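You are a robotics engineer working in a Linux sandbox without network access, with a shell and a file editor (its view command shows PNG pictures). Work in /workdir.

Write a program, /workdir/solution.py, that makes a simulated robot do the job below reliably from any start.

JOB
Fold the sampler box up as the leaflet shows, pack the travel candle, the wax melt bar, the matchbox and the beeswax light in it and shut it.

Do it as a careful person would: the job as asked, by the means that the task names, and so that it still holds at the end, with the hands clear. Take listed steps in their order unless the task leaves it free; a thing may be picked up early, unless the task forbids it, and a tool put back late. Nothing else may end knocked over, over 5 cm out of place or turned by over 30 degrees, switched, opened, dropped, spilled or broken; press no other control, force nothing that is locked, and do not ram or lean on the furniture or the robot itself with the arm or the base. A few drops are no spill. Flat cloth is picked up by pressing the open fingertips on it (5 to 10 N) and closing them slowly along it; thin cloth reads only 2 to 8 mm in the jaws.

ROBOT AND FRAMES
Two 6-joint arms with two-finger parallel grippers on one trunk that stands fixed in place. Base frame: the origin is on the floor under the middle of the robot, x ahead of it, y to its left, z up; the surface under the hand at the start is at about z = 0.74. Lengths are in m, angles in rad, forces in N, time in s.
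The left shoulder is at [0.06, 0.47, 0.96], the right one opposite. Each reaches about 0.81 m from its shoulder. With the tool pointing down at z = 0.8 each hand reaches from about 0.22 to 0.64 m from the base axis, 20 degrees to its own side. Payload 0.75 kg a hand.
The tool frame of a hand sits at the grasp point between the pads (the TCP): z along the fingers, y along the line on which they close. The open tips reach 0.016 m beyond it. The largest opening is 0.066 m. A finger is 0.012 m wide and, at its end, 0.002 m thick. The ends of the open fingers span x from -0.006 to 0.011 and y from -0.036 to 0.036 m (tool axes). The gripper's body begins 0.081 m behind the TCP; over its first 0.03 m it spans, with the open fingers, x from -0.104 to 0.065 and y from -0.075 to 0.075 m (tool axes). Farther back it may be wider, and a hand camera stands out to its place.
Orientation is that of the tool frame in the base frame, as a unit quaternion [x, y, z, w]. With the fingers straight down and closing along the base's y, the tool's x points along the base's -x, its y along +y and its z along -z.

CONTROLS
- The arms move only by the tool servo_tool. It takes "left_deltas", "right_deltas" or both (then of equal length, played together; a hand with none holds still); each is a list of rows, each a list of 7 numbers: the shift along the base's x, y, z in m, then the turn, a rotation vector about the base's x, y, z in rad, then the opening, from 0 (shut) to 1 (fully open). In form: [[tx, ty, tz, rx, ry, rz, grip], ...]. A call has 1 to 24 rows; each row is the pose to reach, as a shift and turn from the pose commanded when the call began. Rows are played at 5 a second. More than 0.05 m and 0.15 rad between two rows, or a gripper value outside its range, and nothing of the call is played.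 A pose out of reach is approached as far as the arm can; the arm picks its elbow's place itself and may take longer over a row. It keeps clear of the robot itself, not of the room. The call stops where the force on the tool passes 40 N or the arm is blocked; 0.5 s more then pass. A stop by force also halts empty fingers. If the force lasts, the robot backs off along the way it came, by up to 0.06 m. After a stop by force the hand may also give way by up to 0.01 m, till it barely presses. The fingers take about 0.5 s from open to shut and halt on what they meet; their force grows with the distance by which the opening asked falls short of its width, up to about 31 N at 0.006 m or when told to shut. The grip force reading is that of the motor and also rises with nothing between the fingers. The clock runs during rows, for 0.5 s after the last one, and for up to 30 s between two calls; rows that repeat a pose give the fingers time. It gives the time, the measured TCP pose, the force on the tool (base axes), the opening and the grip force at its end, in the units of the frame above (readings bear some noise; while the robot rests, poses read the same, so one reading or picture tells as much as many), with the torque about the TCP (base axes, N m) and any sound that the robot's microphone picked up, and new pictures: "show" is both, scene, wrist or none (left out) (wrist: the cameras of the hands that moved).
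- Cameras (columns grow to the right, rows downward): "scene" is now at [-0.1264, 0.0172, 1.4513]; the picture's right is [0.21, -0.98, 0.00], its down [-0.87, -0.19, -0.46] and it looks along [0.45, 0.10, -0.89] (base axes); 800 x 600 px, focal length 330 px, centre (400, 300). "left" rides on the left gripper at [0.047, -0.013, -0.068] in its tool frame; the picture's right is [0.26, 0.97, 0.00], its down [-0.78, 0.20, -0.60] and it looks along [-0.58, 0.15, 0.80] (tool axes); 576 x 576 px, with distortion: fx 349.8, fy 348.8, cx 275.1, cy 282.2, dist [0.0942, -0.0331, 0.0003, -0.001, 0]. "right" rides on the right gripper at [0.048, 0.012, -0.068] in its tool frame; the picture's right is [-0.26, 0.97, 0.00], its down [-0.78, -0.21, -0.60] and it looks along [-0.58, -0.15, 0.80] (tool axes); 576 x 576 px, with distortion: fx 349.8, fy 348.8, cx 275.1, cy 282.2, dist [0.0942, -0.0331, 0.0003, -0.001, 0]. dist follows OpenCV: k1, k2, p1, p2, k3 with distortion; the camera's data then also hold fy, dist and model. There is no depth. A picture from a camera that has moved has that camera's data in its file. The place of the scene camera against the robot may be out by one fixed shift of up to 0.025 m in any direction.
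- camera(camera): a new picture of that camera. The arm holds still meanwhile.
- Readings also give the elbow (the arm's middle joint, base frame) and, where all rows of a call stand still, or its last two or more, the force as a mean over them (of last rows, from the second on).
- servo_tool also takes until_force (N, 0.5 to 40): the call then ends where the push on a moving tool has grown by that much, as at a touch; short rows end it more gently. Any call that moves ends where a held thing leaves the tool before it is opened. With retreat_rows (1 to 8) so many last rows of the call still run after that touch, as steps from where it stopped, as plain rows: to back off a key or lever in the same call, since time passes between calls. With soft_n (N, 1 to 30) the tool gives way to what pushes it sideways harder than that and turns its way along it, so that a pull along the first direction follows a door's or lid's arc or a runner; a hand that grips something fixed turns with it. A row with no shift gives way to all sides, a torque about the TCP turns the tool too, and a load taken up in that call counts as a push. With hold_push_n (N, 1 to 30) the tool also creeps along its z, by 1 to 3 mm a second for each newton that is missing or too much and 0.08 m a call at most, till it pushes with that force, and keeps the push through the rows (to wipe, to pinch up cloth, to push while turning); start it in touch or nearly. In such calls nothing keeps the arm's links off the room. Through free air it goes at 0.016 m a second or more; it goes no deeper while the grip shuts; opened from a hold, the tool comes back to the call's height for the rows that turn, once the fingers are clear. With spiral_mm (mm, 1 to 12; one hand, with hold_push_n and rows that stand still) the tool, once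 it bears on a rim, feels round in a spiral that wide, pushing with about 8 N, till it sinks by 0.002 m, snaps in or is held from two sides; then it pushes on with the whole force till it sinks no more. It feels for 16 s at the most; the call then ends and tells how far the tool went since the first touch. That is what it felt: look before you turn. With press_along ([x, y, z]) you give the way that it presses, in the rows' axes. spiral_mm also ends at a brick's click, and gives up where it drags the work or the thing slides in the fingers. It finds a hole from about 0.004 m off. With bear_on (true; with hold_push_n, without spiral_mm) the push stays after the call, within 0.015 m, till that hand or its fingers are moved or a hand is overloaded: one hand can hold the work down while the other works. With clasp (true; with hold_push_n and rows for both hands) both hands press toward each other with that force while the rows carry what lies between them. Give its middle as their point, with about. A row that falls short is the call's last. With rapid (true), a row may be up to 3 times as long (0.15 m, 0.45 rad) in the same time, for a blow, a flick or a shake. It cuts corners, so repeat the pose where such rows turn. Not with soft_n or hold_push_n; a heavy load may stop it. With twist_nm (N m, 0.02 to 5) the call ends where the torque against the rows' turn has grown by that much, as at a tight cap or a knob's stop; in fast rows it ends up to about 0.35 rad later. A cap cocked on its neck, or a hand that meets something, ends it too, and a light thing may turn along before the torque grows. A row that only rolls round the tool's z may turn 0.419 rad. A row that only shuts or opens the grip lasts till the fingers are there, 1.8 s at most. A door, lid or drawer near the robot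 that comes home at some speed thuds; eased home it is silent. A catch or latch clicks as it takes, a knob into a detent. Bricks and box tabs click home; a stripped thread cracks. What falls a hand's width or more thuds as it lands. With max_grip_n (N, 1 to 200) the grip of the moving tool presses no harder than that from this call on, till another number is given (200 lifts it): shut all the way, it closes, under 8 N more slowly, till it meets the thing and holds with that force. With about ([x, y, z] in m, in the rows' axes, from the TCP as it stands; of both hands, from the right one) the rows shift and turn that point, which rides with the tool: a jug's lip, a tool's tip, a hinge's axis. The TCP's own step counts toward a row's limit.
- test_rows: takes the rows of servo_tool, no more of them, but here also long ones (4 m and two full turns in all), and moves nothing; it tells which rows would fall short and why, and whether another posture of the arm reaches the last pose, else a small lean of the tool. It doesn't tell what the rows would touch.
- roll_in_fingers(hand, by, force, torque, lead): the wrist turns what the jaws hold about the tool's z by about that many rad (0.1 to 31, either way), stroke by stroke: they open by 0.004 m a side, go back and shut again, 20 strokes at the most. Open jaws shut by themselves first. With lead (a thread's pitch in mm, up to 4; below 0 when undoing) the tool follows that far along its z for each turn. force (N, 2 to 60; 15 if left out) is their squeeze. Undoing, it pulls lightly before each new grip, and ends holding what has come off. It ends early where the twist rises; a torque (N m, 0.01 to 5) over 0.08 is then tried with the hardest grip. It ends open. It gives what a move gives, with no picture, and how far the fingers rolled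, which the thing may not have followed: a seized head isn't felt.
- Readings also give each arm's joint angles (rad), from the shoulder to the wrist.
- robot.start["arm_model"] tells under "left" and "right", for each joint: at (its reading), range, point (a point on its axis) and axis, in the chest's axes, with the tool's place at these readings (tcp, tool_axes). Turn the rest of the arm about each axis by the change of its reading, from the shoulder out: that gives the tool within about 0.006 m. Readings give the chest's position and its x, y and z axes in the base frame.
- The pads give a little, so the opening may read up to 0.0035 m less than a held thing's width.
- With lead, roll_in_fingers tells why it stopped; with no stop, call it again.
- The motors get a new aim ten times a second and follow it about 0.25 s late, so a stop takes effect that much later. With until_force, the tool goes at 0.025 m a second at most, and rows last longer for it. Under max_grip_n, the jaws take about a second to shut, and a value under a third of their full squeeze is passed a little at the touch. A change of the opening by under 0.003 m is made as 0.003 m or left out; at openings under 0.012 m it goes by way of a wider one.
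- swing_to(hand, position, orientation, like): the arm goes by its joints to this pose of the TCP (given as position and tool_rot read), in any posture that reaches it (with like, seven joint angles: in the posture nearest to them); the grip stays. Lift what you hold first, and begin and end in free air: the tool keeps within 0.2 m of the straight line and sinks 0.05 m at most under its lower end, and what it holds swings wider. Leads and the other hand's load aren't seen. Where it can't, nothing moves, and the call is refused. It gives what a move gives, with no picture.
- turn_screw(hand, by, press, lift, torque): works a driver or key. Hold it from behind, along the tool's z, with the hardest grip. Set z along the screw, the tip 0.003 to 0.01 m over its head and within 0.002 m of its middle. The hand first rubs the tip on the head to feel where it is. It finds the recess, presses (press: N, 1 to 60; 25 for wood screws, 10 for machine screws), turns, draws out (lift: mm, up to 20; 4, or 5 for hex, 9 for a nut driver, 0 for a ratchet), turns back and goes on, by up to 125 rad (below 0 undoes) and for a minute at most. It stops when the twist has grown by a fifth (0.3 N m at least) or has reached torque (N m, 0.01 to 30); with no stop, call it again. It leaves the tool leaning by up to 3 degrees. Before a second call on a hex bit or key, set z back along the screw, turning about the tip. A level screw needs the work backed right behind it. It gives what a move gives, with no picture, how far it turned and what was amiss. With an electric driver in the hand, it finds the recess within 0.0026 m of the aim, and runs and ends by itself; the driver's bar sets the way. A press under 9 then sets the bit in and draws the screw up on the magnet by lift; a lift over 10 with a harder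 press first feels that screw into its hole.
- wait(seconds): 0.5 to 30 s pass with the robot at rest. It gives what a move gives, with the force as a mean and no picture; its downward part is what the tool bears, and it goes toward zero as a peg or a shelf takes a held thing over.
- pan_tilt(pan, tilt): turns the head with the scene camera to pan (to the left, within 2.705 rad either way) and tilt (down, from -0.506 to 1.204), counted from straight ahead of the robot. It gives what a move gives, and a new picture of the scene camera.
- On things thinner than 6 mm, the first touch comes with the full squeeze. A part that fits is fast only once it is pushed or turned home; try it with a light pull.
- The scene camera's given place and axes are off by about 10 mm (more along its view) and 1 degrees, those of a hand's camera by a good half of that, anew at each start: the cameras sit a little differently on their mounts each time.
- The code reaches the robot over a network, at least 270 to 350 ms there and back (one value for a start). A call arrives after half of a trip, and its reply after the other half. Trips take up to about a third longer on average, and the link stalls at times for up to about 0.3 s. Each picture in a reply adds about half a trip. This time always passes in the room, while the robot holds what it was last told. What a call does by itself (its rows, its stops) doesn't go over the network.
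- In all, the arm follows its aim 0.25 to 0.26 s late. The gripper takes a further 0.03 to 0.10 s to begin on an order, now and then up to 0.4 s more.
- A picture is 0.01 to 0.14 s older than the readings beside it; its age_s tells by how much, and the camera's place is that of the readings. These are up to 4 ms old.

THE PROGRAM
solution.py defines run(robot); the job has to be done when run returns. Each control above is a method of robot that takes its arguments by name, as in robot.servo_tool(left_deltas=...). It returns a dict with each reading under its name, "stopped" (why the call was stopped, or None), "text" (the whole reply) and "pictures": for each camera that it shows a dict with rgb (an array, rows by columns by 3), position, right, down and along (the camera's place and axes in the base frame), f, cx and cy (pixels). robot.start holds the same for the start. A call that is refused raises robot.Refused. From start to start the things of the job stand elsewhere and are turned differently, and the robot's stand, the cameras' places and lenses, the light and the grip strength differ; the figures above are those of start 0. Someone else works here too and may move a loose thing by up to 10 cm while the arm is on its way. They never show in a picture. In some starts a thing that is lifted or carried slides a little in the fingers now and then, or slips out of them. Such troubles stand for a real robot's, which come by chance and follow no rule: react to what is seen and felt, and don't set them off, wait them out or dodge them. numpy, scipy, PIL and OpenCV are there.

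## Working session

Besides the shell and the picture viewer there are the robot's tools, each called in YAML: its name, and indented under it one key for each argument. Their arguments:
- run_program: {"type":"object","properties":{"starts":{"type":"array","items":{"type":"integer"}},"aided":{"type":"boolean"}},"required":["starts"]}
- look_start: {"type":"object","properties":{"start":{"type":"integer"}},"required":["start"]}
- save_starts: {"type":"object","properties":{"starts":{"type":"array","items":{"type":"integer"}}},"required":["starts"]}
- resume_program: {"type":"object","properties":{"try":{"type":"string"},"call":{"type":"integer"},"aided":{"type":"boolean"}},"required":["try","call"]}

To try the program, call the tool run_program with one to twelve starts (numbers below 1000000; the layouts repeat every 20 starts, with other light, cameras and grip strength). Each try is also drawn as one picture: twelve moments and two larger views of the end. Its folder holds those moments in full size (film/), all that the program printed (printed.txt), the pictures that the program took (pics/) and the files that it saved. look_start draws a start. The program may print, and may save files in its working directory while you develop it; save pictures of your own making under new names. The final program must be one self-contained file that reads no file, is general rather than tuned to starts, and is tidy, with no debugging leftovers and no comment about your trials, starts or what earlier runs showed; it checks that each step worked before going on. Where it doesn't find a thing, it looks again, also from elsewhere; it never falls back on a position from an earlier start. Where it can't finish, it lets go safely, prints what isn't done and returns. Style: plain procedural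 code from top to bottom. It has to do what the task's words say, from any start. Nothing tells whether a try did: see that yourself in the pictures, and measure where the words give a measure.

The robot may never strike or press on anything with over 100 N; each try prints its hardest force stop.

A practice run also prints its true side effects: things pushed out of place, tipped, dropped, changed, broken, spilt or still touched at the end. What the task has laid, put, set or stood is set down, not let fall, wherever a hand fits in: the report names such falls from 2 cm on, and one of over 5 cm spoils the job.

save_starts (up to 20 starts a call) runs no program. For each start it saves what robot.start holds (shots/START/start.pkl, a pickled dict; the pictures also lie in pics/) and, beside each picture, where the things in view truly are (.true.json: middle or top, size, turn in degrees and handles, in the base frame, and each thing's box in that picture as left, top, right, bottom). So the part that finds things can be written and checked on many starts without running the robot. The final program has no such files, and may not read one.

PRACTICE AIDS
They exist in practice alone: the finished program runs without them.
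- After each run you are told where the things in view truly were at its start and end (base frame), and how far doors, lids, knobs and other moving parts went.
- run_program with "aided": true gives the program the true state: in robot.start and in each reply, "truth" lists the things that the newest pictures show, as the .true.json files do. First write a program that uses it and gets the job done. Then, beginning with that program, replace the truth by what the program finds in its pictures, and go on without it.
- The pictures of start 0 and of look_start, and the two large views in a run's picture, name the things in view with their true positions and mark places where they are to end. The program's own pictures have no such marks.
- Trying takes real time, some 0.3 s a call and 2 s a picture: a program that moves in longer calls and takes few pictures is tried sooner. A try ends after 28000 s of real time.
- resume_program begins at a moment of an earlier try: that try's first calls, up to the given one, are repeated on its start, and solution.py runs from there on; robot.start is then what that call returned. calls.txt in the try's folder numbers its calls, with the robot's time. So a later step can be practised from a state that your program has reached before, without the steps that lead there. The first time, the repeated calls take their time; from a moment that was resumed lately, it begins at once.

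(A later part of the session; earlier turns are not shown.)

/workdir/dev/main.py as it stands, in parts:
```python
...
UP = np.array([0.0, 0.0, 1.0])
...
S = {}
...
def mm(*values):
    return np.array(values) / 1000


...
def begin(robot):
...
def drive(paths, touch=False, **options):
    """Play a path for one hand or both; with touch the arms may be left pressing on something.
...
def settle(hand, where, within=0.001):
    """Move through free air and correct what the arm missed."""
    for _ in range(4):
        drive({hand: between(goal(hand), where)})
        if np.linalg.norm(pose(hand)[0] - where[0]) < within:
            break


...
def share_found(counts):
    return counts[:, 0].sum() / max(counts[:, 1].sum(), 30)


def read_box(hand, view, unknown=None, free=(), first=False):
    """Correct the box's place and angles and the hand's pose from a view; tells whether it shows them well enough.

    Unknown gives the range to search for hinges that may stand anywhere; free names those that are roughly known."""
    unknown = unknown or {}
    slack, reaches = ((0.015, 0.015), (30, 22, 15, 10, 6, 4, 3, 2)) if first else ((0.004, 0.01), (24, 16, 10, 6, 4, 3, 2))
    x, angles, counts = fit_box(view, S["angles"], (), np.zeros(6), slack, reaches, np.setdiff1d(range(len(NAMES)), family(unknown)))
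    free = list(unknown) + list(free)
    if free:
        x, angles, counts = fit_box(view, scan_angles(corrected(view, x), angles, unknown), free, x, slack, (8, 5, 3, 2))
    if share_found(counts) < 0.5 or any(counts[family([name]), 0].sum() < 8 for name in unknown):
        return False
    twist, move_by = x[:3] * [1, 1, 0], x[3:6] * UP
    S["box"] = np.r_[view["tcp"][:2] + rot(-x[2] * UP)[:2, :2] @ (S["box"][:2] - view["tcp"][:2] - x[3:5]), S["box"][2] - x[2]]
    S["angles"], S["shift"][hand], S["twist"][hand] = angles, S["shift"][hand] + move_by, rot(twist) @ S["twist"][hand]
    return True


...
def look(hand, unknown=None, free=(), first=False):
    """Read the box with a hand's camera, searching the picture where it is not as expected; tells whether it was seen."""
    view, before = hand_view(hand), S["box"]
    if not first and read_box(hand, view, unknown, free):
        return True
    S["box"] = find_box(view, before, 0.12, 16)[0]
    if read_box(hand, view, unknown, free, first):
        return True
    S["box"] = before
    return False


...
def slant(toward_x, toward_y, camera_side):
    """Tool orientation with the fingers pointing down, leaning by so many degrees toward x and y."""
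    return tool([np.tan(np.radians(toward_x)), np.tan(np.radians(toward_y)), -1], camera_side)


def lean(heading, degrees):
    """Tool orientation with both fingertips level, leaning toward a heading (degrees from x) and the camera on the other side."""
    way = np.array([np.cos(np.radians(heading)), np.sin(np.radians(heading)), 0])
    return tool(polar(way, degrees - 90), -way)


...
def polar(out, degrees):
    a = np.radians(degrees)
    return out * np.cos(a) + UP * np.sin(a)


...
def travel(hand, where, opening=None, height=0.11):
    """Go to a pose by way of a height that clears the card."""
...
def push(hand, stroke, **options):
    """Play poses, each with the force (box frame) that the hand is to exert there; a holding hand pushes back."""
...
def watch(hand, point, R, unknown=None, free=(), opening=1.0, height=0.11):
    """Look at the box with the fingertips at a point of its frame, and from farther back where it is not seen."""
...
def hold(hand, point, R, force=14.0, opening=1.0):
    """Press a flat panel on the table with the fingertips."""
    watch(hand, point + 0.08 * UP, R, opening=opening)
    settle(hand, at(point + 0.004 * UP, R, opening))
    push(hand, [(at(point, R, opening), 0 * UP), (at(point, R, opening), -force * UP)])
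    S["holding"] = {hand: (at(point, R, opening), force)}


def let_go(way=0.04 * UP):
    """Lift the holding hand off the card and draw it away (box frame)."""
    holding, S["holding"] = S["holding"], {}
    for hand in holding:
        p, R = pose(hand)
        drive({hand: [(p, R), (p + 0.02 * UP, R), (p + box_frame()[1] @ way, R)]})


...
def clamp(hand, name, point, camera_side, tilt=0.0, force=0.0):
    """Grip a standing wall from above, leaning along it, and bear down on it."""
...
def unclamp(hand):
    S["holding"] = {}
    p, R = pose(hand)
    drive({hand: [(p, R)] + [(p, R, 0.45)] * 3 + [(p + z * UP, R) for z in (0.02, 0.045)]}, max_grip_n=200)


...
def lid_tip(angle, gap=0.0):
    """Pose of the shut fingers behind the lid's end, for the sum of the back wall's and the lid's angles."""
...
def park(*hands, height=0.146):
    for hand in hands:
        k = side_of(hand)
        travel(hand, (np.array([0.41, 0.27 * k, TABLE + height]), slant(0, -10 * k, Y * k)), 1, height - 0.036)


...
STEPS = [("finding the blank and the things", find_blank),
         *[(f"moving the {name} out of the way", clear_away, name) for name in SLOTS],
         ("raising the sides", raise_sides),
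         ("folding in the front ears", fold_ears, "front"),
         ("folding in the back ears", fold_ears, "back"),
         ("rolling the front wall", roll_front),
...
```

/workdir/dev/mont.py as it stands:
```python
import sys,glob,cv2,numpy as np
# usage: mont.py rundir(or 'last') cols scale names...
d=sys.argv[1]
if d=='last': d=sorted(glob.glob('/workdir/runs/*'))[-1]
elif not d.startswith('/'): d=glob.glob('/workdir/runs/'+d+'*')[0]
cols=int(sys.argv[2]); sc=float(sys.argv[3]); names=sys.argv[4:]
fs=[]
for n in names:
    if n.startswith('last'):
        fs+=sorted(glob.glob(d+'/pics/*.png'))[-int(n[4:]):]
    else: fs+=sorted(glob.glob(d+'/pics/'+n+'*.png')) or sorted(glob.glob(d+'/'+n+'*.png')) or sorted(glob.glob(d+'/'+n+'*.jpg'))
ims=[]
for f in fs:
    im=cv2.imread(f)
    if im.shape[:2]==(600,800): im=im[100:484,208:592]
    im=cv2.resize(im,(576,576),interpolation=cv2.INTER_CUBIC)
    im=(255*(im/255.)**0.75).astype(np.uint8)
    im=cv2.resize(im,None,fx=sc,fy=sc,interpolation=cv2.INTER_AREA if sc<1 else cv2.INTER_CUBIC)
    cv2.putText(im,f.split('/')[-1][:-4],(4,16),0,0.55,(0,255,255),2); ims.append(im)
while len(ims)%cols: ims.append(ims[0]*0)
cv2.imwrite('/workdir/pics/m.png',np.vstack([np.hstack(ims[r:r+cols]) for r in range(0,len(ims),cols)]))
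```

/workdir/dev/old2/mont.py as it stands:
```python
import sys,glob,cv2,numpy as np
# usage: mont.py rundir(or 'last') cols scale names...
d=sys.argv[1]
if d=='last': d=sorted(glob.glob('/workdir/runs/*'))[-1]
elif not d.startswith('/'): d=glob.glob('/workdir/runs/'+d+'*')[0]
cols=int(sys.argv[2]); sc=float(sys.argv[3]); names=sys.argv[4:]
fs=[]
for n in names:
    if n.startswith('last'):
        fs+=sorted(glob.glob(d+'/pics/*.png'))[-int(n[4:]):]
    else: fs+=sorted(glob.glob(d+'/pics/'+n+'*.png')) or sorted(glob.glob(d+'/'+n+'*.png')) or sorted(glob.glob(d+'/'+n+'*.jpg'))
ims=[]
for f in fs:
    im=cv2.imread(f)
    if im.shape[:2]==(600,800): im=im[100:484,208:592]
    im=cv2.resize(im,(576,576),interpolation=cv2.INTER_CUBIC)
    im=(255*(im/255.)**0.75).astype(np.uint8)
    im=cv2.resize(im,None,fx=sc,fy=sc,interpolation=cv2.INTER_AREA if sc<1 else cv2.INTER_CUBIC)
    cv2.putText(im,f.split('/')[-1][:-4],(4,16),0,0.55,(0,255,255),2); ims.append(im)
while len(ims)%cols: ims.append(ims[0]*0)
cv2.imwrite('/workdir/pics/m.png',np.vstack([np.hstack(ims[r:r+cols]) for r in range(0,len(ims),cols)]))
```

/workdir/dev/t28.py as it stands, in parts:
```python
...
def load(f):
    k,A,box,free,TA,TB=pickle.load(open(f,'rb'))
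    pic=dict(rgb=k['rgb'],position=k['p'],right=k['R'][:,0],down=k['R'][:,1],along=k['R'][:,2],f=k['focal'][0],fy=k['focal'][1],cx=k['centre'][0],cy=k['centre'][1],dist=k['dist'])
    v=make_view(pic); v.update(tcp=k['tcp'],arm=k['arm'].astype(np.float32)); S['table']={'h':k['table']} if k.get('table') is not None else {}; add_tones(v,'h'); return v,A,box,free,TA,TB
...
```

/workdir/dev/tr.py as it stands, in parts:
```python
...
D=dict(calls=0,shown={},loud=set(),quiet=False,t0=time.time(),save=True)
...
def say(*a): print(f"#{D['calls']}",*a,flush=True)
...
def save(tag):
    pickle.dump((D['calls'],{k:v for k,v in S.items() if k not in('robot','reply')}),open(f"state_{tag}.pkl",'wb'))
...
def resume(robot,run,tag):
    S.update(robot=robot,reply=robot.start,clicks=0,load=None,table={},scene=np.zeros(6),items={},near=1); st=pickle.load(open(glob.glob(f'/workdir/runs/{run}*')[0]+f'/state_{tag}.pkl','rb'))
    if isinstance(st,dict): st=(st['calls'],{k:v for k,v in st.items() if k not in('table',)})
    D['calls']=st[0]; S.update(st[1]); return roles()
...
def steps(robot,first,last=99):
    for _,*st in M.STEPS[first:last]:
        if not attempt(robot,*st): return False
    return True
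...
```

```bash
cd /workdir; sed -n 1420,1700p dev/main.py
```

```text
    """Slide the box to where the next step is within reach of both hands."""
    (f, b, n), target = roles(), station(place)
    for _ in range(5):
        if angle_of("inner") > 75:
            hand, point, R = f, mm(75 * n, -70, 135), slant(0, 0, n * X)
        elif angle_of(("side", n)) > 75:
            hand, point, R = b, mm(50 * n, 90, 115), slant(0, -5, Y)
        elif S["box"][1] * n > 0.02:
            hand, point, R = f, mm(0, -110, 90), slant(0, 10, -Y)
        else:
            hand, point, R = b, mm(0, 170, 90), slant(0, -10, Y)
        make_way(b if hand == f else f)
        watch(hand, point, R)
        if np.abs(way_to(target) * [1, 1, 0.2]).max() < 0.009:
            return
        if angle_of("inner") > 75:
            carry(f, "front", mm(0, -112, 0), n * X, target)
        elif angle_of(("side", n)) > 75:
            carry(b, ("side", n), mm(124 * n, 40, 0), Y, target)
        else:
            drag(hand, np.r_[point[:2], CARD], R, target)
    raise Failed("the box does not slide to its place")


def crease(hand, name, edge, R, view, end=80.0, over=20.0):
    """Pry a flat panel up till it stays high enough for a finger to get behind it."""
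    for _ in range(7):
        watch(hand, *view, unknown={name: (0, 110)})
        if angle_of(name) >= 28:
            return
        pry(hand, name, edge, R, {name: end}, over, 0.5, 8.5 if angle_of(name) < 4 else 6.5)
    raise Failed(f"the panel {name} does not lift")


def bend(hand, name, edge, R, view, wanted, end, press):
    """Bend a creased panel over, farther and harder each time, till it springs back no more than to the wanted angle."""
    for more in (0, 4, 8):
        if angle_of(name) < wanted:
            sweep(hand, name, edge, R, end + more, press * (1 + more / 16), 4)
            watch(hand, *view, unknown={name: (20, 120)})
    if angle_of(name) < wanted - 4:
        raise Failed(f"the panel {name} does not stay up")


def raise_sides():
    f, b, n = roles()
    near, near_edge, near_R = ("side", n), mm(136 * n, 25, 0), slant(-8 * n, -18, Y)
    far, far_edge, far_R = ("side", -n), mm(-136 * n, -15, 0), slant(8 * n, 25, -Y)
    near_view, far_view = (mm(105 * n, 100, 80), near_R), (mm(-105 * n, -90, 80), far_R)
    bring(SIDES_AT)
    if angle_of(far) < 28:
        park(f)
        hold(b, mm(30 * n, 40, 2.8), lean(-80, 28), 14)
        crease(f, far, far_edge, far_R, far_view)
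        park(f)
        let_go()
    if angle_of(near) < 82:
        park(b)
        hold(f, mm(-45 * n, -5, 2.8), lean(92, 26), 12)
        crease(b, near, near_edge, near_R, near_view)
        bend(b, near, near_edge, near_R, near_view, 84, 143, 17)
        park(b)
        let_go()
    park(f)
    hold(b, mm(30 * n, 40, 2.8), lean(-80, 28), 10)
    crease(f, far, far_edge, far_R, far_view)
    bend(f, far, far_edge, slant(0, 25, -Y), far_view, 84, 143, 17)
    park(f)
    let_go()
    park(b)


def fold_ears(end):
    f, b, n = roles()
    hand, holder, way = (f, b, -1) if end == "front" else (b, f, 1)
    ears, sides = [(end + " ear", s) for s in (n, -n)], [("side", s) for s in (n, -n)]
    view = mm(0, 135 * way, 115), slant(0, 0, way * Y)
    bring(SIDES_AT if end == "front" else FRONT_AT)
    park(hand)
    hold(holder, mm(0, 190 if end == "front" else -160, 2.8), lean(90 * way, 20), 10)
    watch(hand, *view, unknown={ear: (0, 110) for ear in ears}, free=sides)
    for ear in ears:
        for angle in (152, 158, 162):
            if angle_of(ear) < 79:
                swing_ear(hand, ear, angle)
                watch(hand, *view, unknown={ear: (0, 110)}, free=sides)
        if angle_of(ear) < 74:
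            raise Failed(f"the {end} ears do not stay in")
    park(hand)
    let_go()
    park(holder)


def roll_front():
    f, b, n = roles()
    edge, R = mm(0, -185.8, 0), slant(0, 8, n * X)
    view = mm(83 * n, -135, 100), slant(-15 * n, 0, n * X)
    bring(FRONT_AT)
    park(f)
    hold(b, mm(0, 35, 2.8), lean(-90, 34), 13, 0.35)
    for _ in range(8):
        watch(f, *view, unknown={"front": (0, 90), "top": (0, 130)}, free=["inner"])
        if angle_of("front") > 38 and angle_of("top") + angle_of("inner") > 52:
            break
        if angle_of("front") > 15:
            raise_front(f)
        elif spot("inner", edge, {})[2] < 0.005:
            pry(f, "inner", edge, R, dict(front=5, top=22, inner=13), 12, 1)
        else:
            pry(f, "inner", edge, R, dict(front=60, top=16, inner=10), 0, 1, 5.5)
    else:
        raise Failed("the front wall does not come up")
    S["clicks"] = 0
    roll(f)
    park(b)
    if not S["clicks"]:
        raise Failed("the inner wall's tabs have not clicked home")
    S["angles"].update(front=90.0, top=88.0, inner=91.0)
    watch(f, mm(0, -76, 110), slant(0, 0, -Y))
    seat(f)


def fold_wings():
    f, b, n = roles()
    bring(WINGS_AT)
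    if angle_of(("wing", n)) < 88:
        park(f)
        hold(b, mm(-45 * n, 235, 2.8), lean(-90, 32), 15)
        edge, R = mm(123.3 * n, 205, 0), slant(-8 * n, 20, -Y)
        view = mm(95 * n, 130, 90), R
        crease(f, ("wing", n), edge, R, view)
        bend(f, ("wing", n), edge, R, view, 88, 156, 1)
        park(f)
        let_go()
    park(b)
    hold(f, mm(30 * n, 195, 2.8), lean(270, -32), 15, 0.6)
    edge, view = mm(-10 * n, 324.9, 0), (mm(-20 * n, 370, 80), slant(0, -25, Y))
    crease(b, "flap", edge, slant(0, -10, n * X), view, 70, 0)
    bend(b, "flap", edge, slant(0, -30, n * X), view, 58, 112, 0)
    edge, R = mm(-123.3 * n, 235, 0), slant(8 * n, -25, Y)
    view = mm(-95 * n, 310, 80), R
    crease(b, ("wing", -n), edge, R, view)
    bend(b, ("wing", -n), edge, slant(0, -28, Y), view, 88, 150, 1)
    park(b)
    let_go()
    park(f)


def pack(name):
    if is_packed(name):
        return
    hand = hand_for(name)
    bring(PACKING_AT)
    make_way(*HANDS)
    for _ in range(3):
        pick(hand, name)
        if S["load"]["R"][2, 2] < -0.995 and S["load"]["width"] == ITEMS[name]["grips"][0][1]:
            break
        put_aside()
    else:
        raise Failed(f"the {name} cannot be taken upright")
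    travel(hand, slot(name, CARRY_Z), None, CARRY_Z)
    check_load()
    if not look(hand):
        raise Failed("the box is not seen")
    settle(hand, slot(name, CARRY_Z), 0.002)
    set_down(*slot(name, CARD + GRASP_Z))
    if spy(hand, name, 0.04) is None or not is_packed(name):
        raise Failed(f"the {name} is not seen in the box")


def raise_lid():
    f, b, n = roles()
    view = mm(115 * n, 220, 175), slant(-15 * n, -10, n * X)
    bring(PACKING_AT)
    for _ in range(3):
        park(f)
        watch(b, *view, unknown={"back": (0, 90), "lid": (0, 60)}, height=0.19)
        if spot("lid", mm(0, 283.5, 0), {})[2] > 0.035:
            return
        watch(f, mm(60 * n, -20, 120), slant(0, 20, Y))
        clamp(f, ("side", n), mm(128 * n, 30, 0), Y, 30, 10)
        watch(b, mm(30 * n, 300, 120), slant(-15 * n, -10, n * X), free=["flap"])
        lift_lid(b)
        unclamp(f)
    raise Failed("the lid does not come up")


def lower_lid():
    f, b, n = roles()
    start = angle_of("back") + 0.75 * angle_of("lid")
    hold(f, mm(0, -79, 52), lean(90, 42), 6, 0.5)
    travel(b, lid_tip(start, 0.06), 0, 0.19)
    settle(b, lid_tip(start, 0.01), 0.003)
    push(b, [(lid_tip(angle), polar(Y, angle + 90)) for angle in np.linspace(start, 148, 28)])
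    let_go(mm(0, -60, 30))
    push(b, [(lid_tip(angle), polar(Y, angle + 90)) for angle in np.linspace(148, 166, 5)])
    call("wait", seconds=3)
    push(b, [(lid_tip(angle), 0 * UP) for angle in np.linspace(166, 135, 8)])
    withdraw(b, mm(0, 70, 30))
    S["angles"].update(back=87.0, lid=65.0)


def tuck_flap():
    f, b, n = roles()
    R, view = lean(90, 42), mm(0, -145, 90)

    def tip(total, flap, gap=0.0):
        point = spot("flap", np.array([0, FLAP_Y + 0.02, -gap]), {"lid": total - angle_of("back"), "flap": flap})
        return at(point - 0.0066 * UP, R, 0.5, Y)

    travel(b, at(mm(0, 110, 25), lean(-90, 30), 0.6, -Y), 0.6)
    push(b, [(at(mm(0, y, 25), lean(-90, 30), 0.6, -Y), 0 * UP) for y in (100, 92, 86, 82, 80, 80)])
    watch(f, view, R, unknown={"lid": (30, 95), "flap": (40, 110)})
    total, flap = angle_of("back") + angle_of("lid"), angle_of("flap")
    travel(f, tip(total, flap, 0.025), 0.5, 0.09)
    settle(f, tip(total, flap, 0.008), 0.002)
    keys = np.array([(total, flap), (min(total, 156) / 2 + 78, 92), (162, 104), (169, 104)])
    steps = np.vstack([np.linspace(a, b, 4, endpoint=False) for a, b in zip(keys, keys[1:])] + [keys[-1:]] * 2)
    push(f, [(tip(*step), min(k / 2, 1.5) * Y) for k, step in enumerate(steps)])
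    withdraw(f, mm(0, -40, 12))
    withdraw(b, mm(0, 40, 30))
    park(b)


def press_lid():
    f, b, n = roles()
    R = lean(90, 15)
    travel(f, at(mm(0, -55, 110), R, 0.6), 0.6, 0.13)
    push(f, [(at(mm(0, -55, z), R, 0.6), -force * UP) for z, force in ((100, 0), (88, 0), (76, 1), (64, 2), (52, 3), (52, 6), (52, 6))])
    call("wait", seconds=2)
    withdraw(f, 0.06 * UP)


def recover():
    """Put down what is held, take both hands off the box and find everything again."""
    S["holding"] = {}
    if S["load"] and holds(S["load"]["hand"], S["load"]["width"]):
        drive({S["load"]["hand"]: [pose(S["load"]["hand"])]})
        put_aside()
    S["load"] = None
    for hand in HANDS:
        release(hand, 0.014)
    if "room" in S:
        view, S["box"] = scene_box()
        survey(view, [name for name in ITEMS if name not in S["items"] or not is_packed(name)])


def attempt(robot, step, *arguments):
    """Do a step, starting it afresh where it fails; tells whether it got done."""
    for tries in range(4):
        try:
            if tries:
                recover()
            step(*arguments)
            return True
        except (Failed, robot.Refused) as trouble:
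            print(f"{step.__name__.replace('_', ' ')}: {trouble}")
    return False


STEPS = [("finding the blank and the things", find_blank),
         *[(f"moving the {name} out of the way", clear_away, name) for name in SLOTS],
         ("raising the sides", raise_sides),
         ("folding in the front ears", fold_ears, "front"),
         ("folding in the back ears", fold_ears, "back"),
         ("rolling the front wall", roll_front),
         ("folding the lid's wings and flap", fold_wings),
         *[(f"packing the {name}", pack, name) for name in SLOTS],
         ("raising the lid", raise_lid)]


def run(robot):
    begin(robot)
    for index, (_, *step) in enumerate(STEPS):
        if not attempt(robot, *step):
            attempt(robot, recover)
            print("Not done:", ", ".join(entry[0] for entry in STEPS[index:]))
            return
    attempt(robot, step_aside)
    print("The box is folded, packed and shut.")
```

```bash
cd /workdir; python3 - <<'E'
s=open('dev/main.py').read()
s=s.replace('''    drive({hand: [(p, R)] + [(p, R, 0.45)] * 3 + [(p + z * UP, R) for z in (0.02, 0.045)]}, max_grip_n=200)''','''    drive({hand: [(p, R)] + [(p, R, 0.45)] * 3 + [(p + z * R[:, 2] / R[2, 2], R) for z in (0.02, 0.045)]}, max_grip_n=200)''')
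s=s.replace('''    hold(f, mm(0, -79, 52), lean(90, 42), 6, 0.5)
    travel(b, lid_tip(start, 0.06), 0, 0.19)
    settle(b, lid_tip(start, 0.01), 0.003)
    push(b, [(lid_tip(angle), polar(Y, angle + 90)) for angle in np.linspace(start, 148, 28)])
    let_go(mm(0, -60, 30))
    push(b, [(lid_tip(angle), polar(Y, angle + 90)) for angle in np.linspace(148, 166, 5)])
''','''    watch(f, mm(60 * n, -80, 120), slant(0, 20, Y))
    clamp(f, ("side", n), mm(128 * n, -45, 0), Y, 40, 10)
    travel(b, lid_tip(start, 0.06), 0, 0.19)
    settle(b, lid_tip(start, 0.01), 0.003)
    push(b, [(lid_tip(angle), polar(Y, angle + 90)) for angle in np.linspace(start, 115, 20)])
    unclamp(f)
    park(f)
    push(b, [(lid_tip(angle), polar(Y, angle + 90)) for angle in np.linspace(115, 166, 14)])
''')
s=s.replace('''         ("raising the lid", raise_lid)]''','''         ("raising the lid", raise_lid),
         ("lowering the lid", lower_lid)]''')
open('dev/main.py','w').write(s)
E
cat dev/dry.py; cat dev/t30.py; cat dev/t31.py; cd dev; time python3 t30.py 0 1 | tail -20
```

```text
"""dev only: clearances and dry runs of main.py"""
import main as M, pickle, json, sys
from main import *
from scipy.spatial import cKDTree
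def _hull(A,B,n=14):
    A,B=np.array(A,float),np.array(B,float); out=[]
    for k in np.linspace(0,1,n):
        Q=A+(B-A)*k
        for a,b in zip(Q,np.roll(Q,-1,0)): out+=list(np.linspace(a,b,max(2,int(np.linalg.norm(b-a)/6)+1)))
    return np.array(out)
def _box(x0,x1,y0,y1,z0,z1):
    g=[np.linspace(a,b,int(abs(b-a)/7)+2) for a,b in((x0,x1),(y0,y1),(z0,z1))]
    P=np.stack(np.meshgrid(*g,indexing='ij'),-1); m=np.ones(P.shape[:3],bool); m[1:-1,1:-1,1:-1]=False; return P[m]
_rect=lambda x0,x1,y0,y1,z:[(x0,y0,z),(x1,y0,z),(x1,y1,z),(x0,y1,z)]
FINGER=np.vstack([_hull(_rect(-2,7.9,0,2.1,16),_rect(-29,28,4,24,-56),19),_hull(_rect(-29,28,4,24,-56),_rect(-22,22,3,23,-81),5)])
BODY={'rail':_box(-26,26,-76,76,-108,-81),'plate':_box(-44,-26,-30,30,-110,-92),'motor':_box(-48,14,-20,20,-146,-108),
 'cam':np.vstack([_box(40,65,-24,24,-102,-76),_box(26,45,-18,18,-100,-90)]),
 'd405':np.vstack([_hull([(-72,-22,-122),(-72,22,-122),(-88,22,-148),(-88,-22,-148)],[(-112,-22,-100),(-112,22,-100),(-130,22,-128),(-130,-22,-128)],8),_box(-75,-48,-20,20,-146,-122)]),
 'wrist':_box(-28,28,-28,28,-200,-146)}
def cloud(hand,q,grip):
    p,R=true_pose(hand,q); pts=forward(hand,q)[2]; w=grip*OPENING*500
    parts={'finger':np.vstack([(FINGER+[0,w,0])*[1,s,1] for s in(1,-1)]),**BODY}
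    out={k:p+v/1000@R.T for k,v in parts.items()}
    a=unit(pts[2]-pts[4]); u=unit(np.cross(a,UP)); v=np.cross(a,u)
    out['forearm']=np.array([pts[4]+a*t+0.033*(u*np.cos(k)+v*np.sin(k)) for t in np.arange(0,0.2,0.015) for k in np.arange(0,6.28,0.5)])
    return out
def panel_dist(P,angles):
    R,t=fold(angles); best=(9,None)
    for i,n in enumerate(NAMES):
        L=(P-t[i])@R[i]; o=cv2.convexHull(PANELS[n]['outline'].astype(np.float32))[:,0]; sd=unit(np.roll(o,-1,0)-o)
        d=-(sd[:,0]*(L[:,1:2]-o[:,1])-sd[:,1]*(L[:,:1]-o[:,0])).min(1); z=np.abs(L[:,2]-CARD/2)-CARD/2
        dist=np.where((d>0)|(z>0),np.hypot(np.maximum(d,0),np.maximum(z,0)),np.maximum(d,z)).min()
        if dist<best[0]: best=(dist,n)
    return best
def gaps(qs,grips,angles):
    C={h:cloud(h,qs[h],grips[h]) for h in HANDS}; out={}
    lab={h:np.array([k for k,v in C[h].items() for _ in v]) for h in HANDS}; A,B=[np.vstack(list(C[h].values())) for h in HANDS]
    d,i=cKDTree(B).query(A,distance_upper_bound=0.06); k=d.argmin()
    out['hands']=(min(d[k],0.06),f"{lab['left'][k]}/{lab['right'][min(i[k],len(B)-1)]}")
    for h in HANDS:
        body=np.vstack([v for k,v in C[h].items() if k!='finger']); l=lab[h][len(C[h]['finger']):]; k=body[:,2].argmin()
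        out['table '+h[0]]=(body[k,2]-TABLE,l[k]); low=body[body[:,2]<TABLE+0.26]
        if len(low): out['card '+h[0]]=panel_dist(low[::2],angles)
    return out

class Rb: pass
LOG=[]
def note(e):
    f=sys._getframe(2); names=[]
    while f and len(names)<6:
        if f.f_code.co_filename.endswith('main.py'): names.append((f.f_code.co_name,f.f_lineno))
        f=f.f_back
    w=names[0][0] if names else ''; names=[n for n in names if n[0] not in('travel','push','settle','shut_fingers')]; w+=f':{names[0][1]}' if names else ''
    LOG.append({k:(v[0],f'{v[1]} {w}'.strip()) for k,v in e.items()})
def fake_drive(paths,touch=False,**o):
    rows=schedule(paths); S['ncalls']+=(len(rows)+23)//24; S['nrows']+=len(rows)
    for k,row in enumerate(rows):
        for h,st in row.items():
            S['command'][h],S['goal'][h],S['side'][h],S['grip'][h]=st
            q=S['goal'][h]; pts=forward(h,q)[2]; p,R=forward(h,q)[:2]
            note({'pitch '+h[0]:(abs(q[4]),''),'reach '+h[0]:(0.608-np.linalg.norm(pts[4]-pts[1]),''),'railx '+h[0]:(min((p+R@[0,y,-0.095])[0] for y in(-0.076,0.076)),'')})
        if S['check'] and (k%3==0 or k==len(rows)-1): note({a:(v[0],f'{v[1]} {k}/{len(rows)}') for a,v in gaps(S['goal'],S['grip'],S['angles']).items()})
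def after(name,fn):
    old=getattr(M,name)
    def w(*a,**k): r=old(*a,**k); fn(*a,**k); return r
    setattr(M,name,w)
def patch():
    M.drive=fake_drive; M.joints=lambda h:S['goal'][h] if h in S['goal'] else np.array(S['reply'][h+'_joint angles'])[JOINTS]
    M.look=lambda *a,**k:True; M.pose=goal; M.call=lambda *a,**k:None; M.spy=lambda *a:0.0; M.holds=lambda *a:True
    after('pry',lambda h,name,edge,R,end,*a:S['angles'].update({k:min(0.45*v,M.angle_of(k)+18) if v>30 else 0.4*v for k,v in end.items()}))
    after('sweep',lambda h,name,edge,R,end,*a:S['angles'].update({name:0.6*end}))
    after('swing_ear',lambda h,name,end:S['angles'].update({name:88}))
    after('raise_front',lambda h:S['angles'].update(front=52,top=56,inner=14))
    after('roll',lambda h:S.update(clicks=2) or S['angles'].update(front=90,top=90,inner=90))
    after('lift_lid',lambda h,*a:S['angles'].update(back=22,lid=10))
def dry(start=2,box=None,check=True):
    r=Rb(); r.start=pickle.load(open(f'/workdir/shots/{start}/start.pkl','rb')); begin(r); t={}
    for cam in ('scene','left','right'): t.update({x['name']:x for x in json.load(open(f'/workdir/shots/{start}/pics/000_{cam}.true.json'))['things']})
    T=lambda n:np.r_[t[n]['centre'][:2],np.radians(t[n]['yaw'])]
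    S.update(box=T('sampler box') if box is None else np.r_[box[:2],np.radians(box[2])],check=check,ncalls=0,nrows=0,items={n:T(n) for n in ITEMS if n in t},things=t); LOG.clear()
    S['near']=1 if np.cos(S['box'][2])<0 else -1
    S['room']=np.ones((341,341)); change=way_to(station(SIDES_AT))
    S["busy"] = M.clearance(footprint(box_parts(), [S["box"] + share * change for share in shares(change)] + [station(FRONT_AT)]))
    step_aside(); LOG.clear()
    return roles()
LIM={'railx':0.2,'hands':0.025,'table':0.03,'card ':0.012,'pitch':0.25,'reach':0.012}
def summary(tag='',always=True):
    worst={}
    for e in LOG:
        for k,v in e.items():
            if k not in worst or v[0]<worst[k][0]: worst[k]=v
    LOG.clear(); s=' '.join(f"{k}={v[0]*(57.3 if k[0]=='p' else 1000):.0f}({v[1]})" for k,v in sorted(worst.items()) if v[0]<LIM[k[:5]])
    if s or always: print(tag,'|',s)
def T(tag,fn,*a,always=True):
    import traceback
    try: fn(*a); summary(tag,always); return True
    except Failed as e: print(tag,'FAILED',e,[f'{t.name}:{t.lineno}' for t in traceback.extract_tb(e.__traceback__)][1:5]); LOG.clear()
def detail(*names):
    for name in names:
        def mk(name,old):
            def w(*a,**k):
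                summary('   ..',False); r=old(*a,**k); summary(f'   {name} {a[0][0]} {a[1] if len(a)>1 and isinstance(a[1],(str,tuple)) else ""}',False); return r
            return w
        setattr(M,name,mk(name,getattr(M,name)))
def short(n): return n if isinstance(n,str) else n[0].replace('front ','f').replace('back ','b')+('+' if n[1]>0 else '-')
def synth(hand,where=None):
    for h in HANDS: S['reply'][h+'_width']=S['grip'][h]*OPENING
    p,R=goal(hand); gp,gR=S['given'][hand]
    v=make_view(S['robot'].start['pictures'][hand]); v.update(p=p+R@gp,R=R@gR,tcp=p); mark_arms(v,hand); return v
def quality(v,angles,names,target=None):
    e=visible_edges(v,angles); prior=np.r_[0.01,0.01,0.04,0.01,0.01,0.004,[10.0]*len(names)]
    def f(x):
        R,t=fold({**angles,**{n:angles.get(n,0)+d for n,d in zip(names,x[6:])}})
        return (project(corrected(v,x),np.einsum('nij,nj->ni',R[e['panel']],e['flat'])+t[e['panel']])*e['normal']).sum(1)
    x=np.zeros(len(prior)); J=np.stack([(f(x+d)-f(x))/0.01 for d in np.diag(prior)*0.01],1); w=np.where(e['crease'],0.2,1)/4.0**2
    sd=np.sqrt(np.diag(np.linalg.inv(J.T@(J*w[:,None])+np.eye(len(x)))))*prior
    cut=[(np.isin(e['panel'],family([n]))&~e['crease']).sum() for n in names]
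    return (~e['crease']).sum(),e['crease'].sum(),sd,cut
def qlook(hand,unknown=None,free=(),first=False):
    names=list(unknown or {})+list(free); c,k,sd,cut=quality(synth(hand),S['angles'],names)
    f=sys._getframe(1)
    while f.f_code.co_name in('watch','hold','w'): f=f.f_back
    s=f"{f.f_code.co_name}:{f.f_lineno} {hand[0]} cut={c} crease={k} yaw={sd[2]*57.3:.1f} xyz={(sd[3:6]*1000).round(1)} "+' '.join(f"{short(n)}@{M.angle_of(n):.0f}:{a:.1f}[{m}]" for n,a,m in zip(names,sd[6:],cut))
    if s!=S.get('lastq'): print(s)
    S['lastq']=s; return True
import sys; sys.path.insert(0,'/workdir/dev')
from dry import *
patch(); LIM.update(railx=0.17,table=0.018,hands=0.0); LIM["card "]=-9
for start in map(int,sys.argv[1:]):
    dry(start,check=False); print('start',start,S['box'].round(2))
    for name,fn,*a in M.STEPS[1:]+[(f.__name__,f) for f in (M.lower_lid,M.tuck_flap,M.press_lid)]:
        if a and a[0] in ITEMS and a[0] not in S['items']: continue
        T(name,fn,*a,always=False)
    print(S['ncalls'],S['nrows'])
import sys; sys.path.insert(0,'/workdir/dev')
from dry import *
patch(); detail('pry','sweep','raise_front','roll','lift_lid','swing_ear','watch'); LIM.update(railx=0.17,table=0.02); LIM['card ']=-9
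M.pushing=lambda h,w,*a:w
dry(2); S["angles"]={("side",1):90,("side",-1):90,**{(e+" ear",s):85 for e in("front","back") for s in(1,-1)},"front":90,"top":90,"inner":90}; S["box"]=station(WINGS_AT)
for name,fn,*a in M.STEPS[9:10]+M.STEPS[-1:]+[(f.__name__,f) for f in (M.lower_lid,M.tuck_flap,M.press_lid)]: T(name,fn,*a)
start 0 [ 0.47  0.06 -3.09]
387 2918
start 1 [ 0.48 -0.07  0.51]
385 2857
real	0m6.691s
user	0m6.769s
sys	0m0.048s
```

```bash
cd /workdir; cat > solution.py <<'E'
import sys; sys.path.insert(0,'/workdir/dev')
from tr import *
@guarded
def run(robot):
    M.begin(robot)
    steps(robot,0,5)
E
```

```text
(no output)
```

run_program:
  starts: [0]
  aided: true

```text
start 0: the program ran to its end; ended at 67 s after 35 calls; force stops 0; side effects: none; picture: runs/086_start0/film.png
truly, at the start (base frame, m): sampler box middle [0.471, 0.061, 0.741], turned -177.0 degrees; travel candle middle [0.411, -0.321, 0.75], turned 121.0 degrees; sampler box inside top [0.471, 0.06, 0.743], turned -177.0 degrees; wax melt bar middle [0.516, -0.34, 0.749], turned 89.0 degrees; matchbox middle [0.609, -0.269, 0.748], turned -123.0 degrees; beeswax light middle [0.419, 0.372, 0.749], turned -26.0 degrees; sampler box right front ear middle [0.354, 0.163, 0.741], turned to -0.0 degrees (shut 90.0, open 0.0); sampler box right side middle [0.36, 0.055, 0.741], turned to 0.0 degrees (shut 90.0, open 0.0); sampler box right lid wing middle [0.382, -0.154, 0.741], turned to 0.0 degrees (shut 90.0, open 0.0); sampler box front wall middle [0.465, 0.168, 0.741], turned to -0.0 degrees (shut 90.0, open 0.0); sampler box wall top middle [0.463, 0.195, 0.741], turned to -0.0 degrees (shut 90.0, open 0.0); sampler box lid flap middle [0.487, -0.242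, 0.741], turned to 0.0 degrees (shut 90.0, open 0.0); sampler box inner wall middle [0.461, 0.223, 0.741], turned to 0.0 degrees (shut 90.0, open 0.0); sampler box right back ear middle [0.366, -0.05, 0.741], turned to 0.0 degrees (shut 90.0, open 0.0); sampler box lid middle [0.482, -0.146, 0.741], turned to 0.0 degrees (shut 90.0, open 0.0); sampler box back wall middle [0.476, -0.045, 0.741], turned to -0.0 degrees (shut 90.0, open 0.0)
truly, at the end (base frame, m): sampler box middle [0.471, 0.061, 0.741], turned -177.0 degrees; travel candle middle [0.405, -0.411, 0.75], turned 99.0 degrees; sampler box inside top [0.471, 0.06, 0.743], turned -177.0 degrees; wax melt bar middle [0.552, -0.367, 0.749], turned 12.0 degrees; matchbox middle [0.609, -0.269, 0.748], turned -123.0 degrees; beeswax light middle [0.419, 0.372, 0.749], turned -26.0 degrees; sampler box lid flap middle [0.487, -0.242, 0.741], turned to 0.0 degrees (shut 90.0, open 0.0); sampler box right lid wing middle [0.382, -0.154, 0.741], turned to 0.0 degrees (shut 90.0, open 0.0); sampler box lid middle [0.482, -0.146, 0.741], turned to 0.0 degrees (shut 90.0, open 0.0); sampler box left lid wing middle [0.583, -0.143, 0.741], turned to 0.0 degrees (shut 90.0, open 0.0); fan vane middle [0.412, 0.705, 0.764], turned 0.0 degrees; sampler box inner wall middle [0.461, 0.223, 0.741], turned to 0.0 degrees (shut 90.0, open 0.0); sampler box right back ear middle [0.366, -0.05, 0.741], turned to 0.0 degrees (shut 90.0, open 0.0); sampler box back wall middle [0.476, -0.045, 0.741], turned to -0.0 degrees (shut 90.0, open 0.0); sampler box right front ear middle [0.354, 0.163, 0.741], turned to -0.0 degrees (shut 90.0, open 0.0); sampler box wall top middle [0.463, 0.195, 0.741], turned to -0.0 degrees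 (shut 90.0, open 0.0)
truly, parts that move: sampler box right front ear turns from 90 (shut) to 0 (open) degrees: -0 at the start, -0 to -0 on the way, -0 at the end; sampler box right side turns from 90 (shut) to 0 (open) degrees: 0 at the start, 0 to 0 on the way, 0 at the end; sampler box right lid wing turns from 90 (shut) to 0 (open) degrees: 0 at the start, 0 to 0 on the way, 0 at the end; sampler box front wall turns from 90 (shut) to 0 (open) degrees: -0 at the start, -0 to -0 on the way, -0 at the end; sampler box wall top turns from 90 (shut) to 0 (open) degrees: -0 at the start, -0 to -0 on the way, -0 at the end; sampler box lid flap turns from 90 (shut) to 0 (open) degrees: 0 at the start, 0 to 0 on the way, 0 at the end; sampler box inner wall turns from 90 (shut) to 0 (open) degrees: 0 at the start, 0 to 0 on the way, 0 at the end; sampler box right back ear turns from 90 (shut) to 0 (open) degrees: 0 at the start, 0 to 0 on the way, 0 at the end
#0 == find_blank t=0 real=0
#3 find_box 0.95 (488 70 -177) T: box=(471 61 0 -177)
#5 mount 1.00
#5 find_box 0.69 (484 36 -174) 
#5 look l 0.99 r=(1 -1 -0) d=(2 -23 0)   
#7 mount 1.00
#7 find_box 0.61 (477 103 -182) 
#7 look r 0.99 r=(-2 -3 -0) d=(-9 45 -0)   
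#9 find_box 0.95 (488 70 -177) 
#9 spy bar (512 -345) err (-4 -5) -2
#9 spy matchbox (609 -277) err (-0 -8) -3
#9 spy candle (406 -322) err (-5 -1) -0
#9 spy light (423 372) err (4 0) -28
#9 == clear_away wax melt bar t=20 real=39
#11 spy bar (517 -338) err (1 2) -2
#13 spy bar (516 -341) err (-0 -1) -2
#22 spy bar (553 -367) err (1 0) -0
#22 == clear_away matchbox t=45 real=78
#22 == clear_away travel candle t=45 real=78
#24 spy candle (414 -320) err (3 1) -0
#26 spy candle (414 -320) err (3 1) -0
#35 spy candle (409 -409) err (4 2) -0
#35 == clear_away beeswax light t=66 real=105
#35 saved z
```

```bash
cd /workdir; python3 dev/mont.py last 2 1 fit0005 fit0007; ls runs/086_start0
```

```text
calls.txt
film
film.png
fit0005l.jpg
fit0007r.jpg
pics
printed.txt
solution.py
state_0.pkl
state_22.pkl
state_35.pkl
state_9.pkl
state_z.pkl
views
```

View /workdir/pics/m.png

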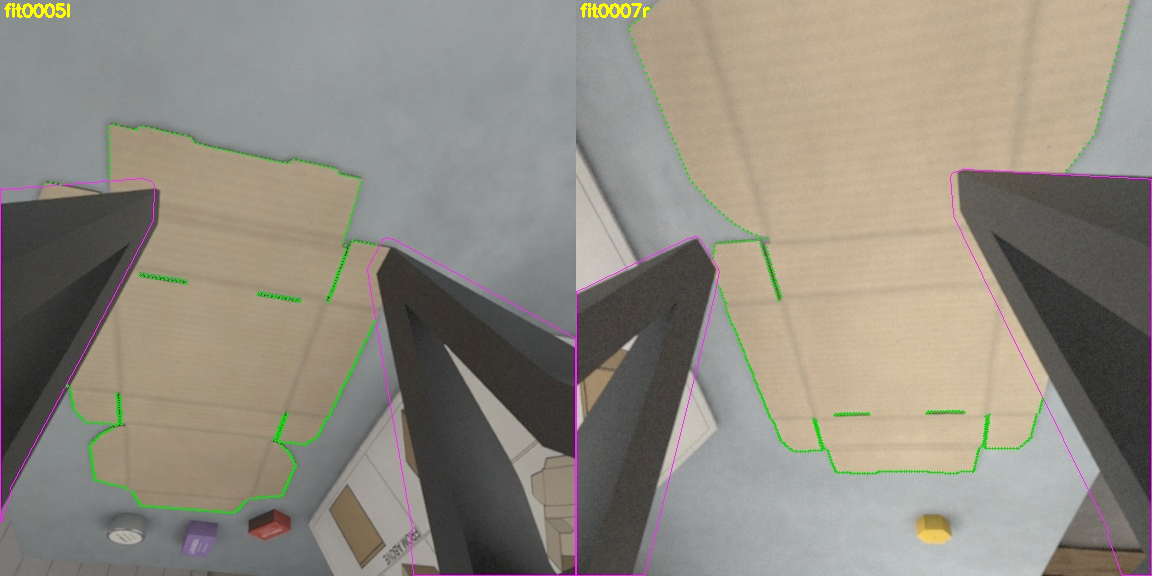

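```bash
cd /workdir; python3 - <<'E'
s=open('dev/main.py').read()
s=s.replace('''    if not first and read_box(hand, view, unknown, free):
''','''    if read_box(hand, view, unknown, free, first):
''')
s=s.replace('''    if share_found(counts) < 0.5 or any(''','''    if share_found(counts) < (0.8 if first else 0.5) or any(''')
open('dev/main.py','w').write(s)
E
cat > solution.py <<'E'
import sys; sys.path.insert(0,'/workdir/dev')
from tr import *
@guarded
def run(robot):
    resume(robot,'086','35')
    for _,*st in M.STEPS[5:9]: save(D['calls']); say('==',st[0].__name__,f"t={S['reply']['time']:.0f} real={time.time()-D['t0']:.0f}"); st[0](*st[1:])
E
```

```text
(no output)
```

resume_program:
  try: "086_start0"
  call: 35
  aided: true

```text
start 0: the program ran to its end; ended at 131 s after 42 calls; force stops 0; side effects: none; picture: runs/087_start0/film.png
truly, at the start (base frame, m): sampler box middle [0.471, 0.061, 0.741], turned -177.0 degrees; travel candle middle [0.411, -0.321, 0.75], turned 121.0 degrees; sampler box inside top [0.471, 0.06, 0.743], turned -177.0 degrees; wax melt bar middle [0.516, -0.34, 0.749], turned 89.0 degrees; matchbox middle [0.609, -0.269, 0.748], turned -123.0 degrees; beeswax light middle [0.419, 0.372, 0.749], turned -26.0 degrees; sampler box right front ear middle [0.354, 0.163, 0.741], turned to -0.0 degrees (shut 90.0, open 0.0); sampler box right side middle [0.36, 0.055, 0.741], turned to 0.0 degrees (shut 90.0, open 0.0); sampler box right lid wing middle [0.382, -0.154, 0.741], turned to 0.0 degrees (shut 90.0, open 0.0); sampler box front wall middle [0.465, 0.168, 0.741], turned to -0.0 degrees (shut 90.0, open 0.0); sampler box wall top middle [0.463, 0.195, 0.741], turned to -0.0 degrees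 (shut 90.0, open 0.0); sampler box lid flap middle [0.487, -0.242, 0.741], turned to 0.0 degrees (shut 90.0, open 0.0); sampler box inner wall middle [0.461, 0.223, 0.741], turned to 0.0 degrees (shut 90.0, open 0.0); sampler box right back ear middle [0.366, -0.05, 0.741], turned to 0.0 degrees (shut 90.0, open 0.0); sampler box lid middle [0.482, -0.146, 0.741], turned to 0.0 degrees (shut 90.0, open 0.0); sampler box back wall middle [0.476, -0.045, 0.741], turned to -0.0 degrees (shut 90.0, open 0.0)
truly, at the end (base frame, m): sampler box middle [0.428, 0.078, 0.742], turned -173.0 degrees; travel candle middle [0.405, -0.411, 0.75], turned 99.0 degrees; sampler box inside top [0.428, 0.076, 0.743], turned -173.0 degrees; wax melt bar middle [0.552, -0.367, 0.749], turned 12.0 degrees; matchbox middle [0.609, -0.269, 0.748], turned -123.0 degrees; beeswax light middle [0.419, 0.372, 0.749], turned -26.0 degrees; sampler box front wall middle [0.416, 0.183, 0.742], turned to -0.0 degrees (shut 90.0, open 0.0); sampler box wall top middle [0.413, 0.211, 0.742], turned to 0.3 degrees (shut 90.0, open 0.0); sampler box inner wall middle [0.41, 0.238, 0.742], turned to 0.0 degrees (shut 90.0, open 0.0); sampler box right front ear middle [0.305, 0.172, 0.742], turned to 0.0 degrees (shut 90.0, open 0.0); sampler box left front ear middle [0.526, 0.197, 0.742], turned to 0.0 degrees (shut 90.0, open 0.0); sampler box right side middle [0.318, 0.065, 0.742], turned to 0.0 degrees (shut 90.0, open 0.0); sampler box left side middle [0.539, 0.09, 0.742], turned to 0.0 degrees (shut 90.0, open 0.0); sampler box lid flap middle [0.463, -0.224, 0.741], turned to 0.0 degrees (shut 90.0, open 0.0); sampler box back wall middle [0.44, -0.028, 0.742], turned to -0.0 degrees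 (shut 90.0, open 0.0); sampler box right back ear middle [0.33, -0.04, 0.742], turned to -0.0 degrees (shut 90.0, open 0.0)
truly, parts that move: sampler box right front ear turns from 90 (shut) to 0 (open) degrees: -0 at the start, -0 to -0 on the way, 0 at the end; sampler box right side turns from 90 (shut) to 0 (open) degrees: 0 at the start, 0 to 0 on the way, 0 at the end; sampler box right lid wing turns from 90 (shut) to 0 (open) degrees: 0 at the start, 0 to 0 on the way, 0 at the end; sampler box front wall turns from 90 (shut) to 0 (open) degrees: -0 at the start, -0 to -0 on the way, -0 at the end; sampler box wall top turns from 90 (shut) to 0 (open) degrees: -0 at the start, -0 to 0.3 on the way, 0.3 at the end; sampler box lid flap turns from 90 (shut) to 0 (open) degrees: 0 at the start, 0 to 0 on the way, 0 at the end; sampler box inner wall turns from 90 (shut) to 0 (open) degrees: 0 at the start, 0 to 0 on the way, 0 at the end; sampler box right back ear turns from 90 (shut) to 0 (open) degrees: 0 at the start, 0 to 0 on the way, -0 at the end
#35 == raise_sides t=67 real=104
#37 look l 0.98 r=(-0 -1 -0) d=(-2 -2 -0)  T: box=(471 61 0 -177) 
#46 look l 0.61 r=(-0 0 -7) d=(-12 10 -0)  T: box=(444 70 1 -172) 
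#56 look l 0.97 r=(0 -0 -7) d=(-3 -0 0)  T: box=(428 78 1 -173) 
#65 look l 0.98 r=(0 -0 -6) d=(-2 0 0)   
#72 look l 0.97 r=(0 0 -5) d=(0 4 -0)   
ERR Failed('the box does not slide to its place') ['run:6', 'raise_sides:1469', 'bring:1441']
#77 saved z
```

```bash
cd /workdir; grep -n -A32 "^def drag" dev/old2/act.py | head -80; python3 - <<'E'
import json,numpy as np
for s in range(20):
    t={x['name']:x for x in json.load(open(f'/workdir/shots/{s}/pics/000_scene.true.json'))['things']}
    b=t['sampler box']; print(s,b['centre'][:2],b['yaw'],end=' | ')
E
```

```text
208:def drag(hand, point, R, target, force=6.0):
209-    """Slide the blank under the open fingertips to a place on the table."""
210-    travel(hand, at(point + 0.05 * UP, R, 1), 1)
211-    place(hand, at(point + 0.004 * UP, R, 1))
212-    push(hand, [(at(point, R, 1), 0 * UP), (at(point, R, 1), -force * UP), (at(point, R, 1), -force * UP)])
213-    (p0, R0), start = pose(hand), S["box"].copy()
214-    lever = p0[:2] - start[:2]
215-    change = np.r_[target[:2] - start[:2], (target[2] - start[2] + np.pi) % (2 * np.pi) - np.pi]
216-    sent = np.zeros(3)
217-    for _ in range(4):
218-        path = []
219-        for k in np.linspace(0, 1, 3 + int(np.abs(change * [1, 1, 0.2]).max() / 0.012))[1:]:
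220-            S["box"] = start + sent + k * change
221-            path.append(pushing(hand, at(point, R, 1), -force * UP))
222-        sent = sent + change
223-        drive({hand: path}, touch=True)
224-        p1, R1 = pose(hand)
225-        yaw = rotvec(R1 @ R0.T)[2]
226-        S["box"] = np.r_[p1[:2] - rot([0, 0, yaw])[:2, :2] @ lever, start[2] + yaw]
227-        change = np.r_[target[:2] - S["box"][:2], (target[2] - S["box"][2] + np.pi) % (2 * np.pi) - np.pi]
228-        if np.abs(change * [1, 1, 0.2]).max() < 0.005:
229-            break
230-    drive({hand: [pose(hand), (pose(hand)[0] + 0.03 * UP, pose(hand)[1])]})
231-
232-
233-def raise_front(hand):
234-    """Push the lifted strip upright with the shut fingers and fold its end over the ears."""
235-    front, top = S["angles"]["front"], S["angles"].get("top", 0.0) + S["angles"].get("inner", 0.0)
236-
237-    def behind(reach, front, top, inner=0.0, gap=0.002):
238-        point = spot("inner", np.array([0, -0.1376 - reach, -gap]), {"front": front, "top": top, "inner": inner})
239-        return pad(point, slant(0, np.interp(front + top, (90, 170), (50, 15)), S["near"] * X), 0, -Y)
240-
0 [0.471, 0.061] -177.0 | 1 [0.482, -0.072] 29.0 | 2 [0.409, 0.002] -174.0 | 3 [0.391, 0.005] -174.0 | 4 [0.453, 0.16] 168.0 | 5 [0.451, 0.027] 169.0 | 6 [0.463, 0.017] 162.0 | 7 [0.454, 0.077] 157.0 | 8 [0.469, 0.042] 155.0 | 9 [0.46, 0.078] 166.0 | 10 [0.458, 0.15] 171.0 | 11 [0.419, 0.001] -161.0 | 12 [0.407, 0.041] -4.0 | 13 [0.41, 0.082] -174.0 | 14 [0.428, -0.007] -17.0 | 15 [0.408, 0.037] 152.0 | 16 [0.459, -0.003] 169.0 | 17 [0.418, -0.008] 164.0 | 18 [0.33, 0.031] 175.0 | 19 [0.451, 0.063] 169.0 | 
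```

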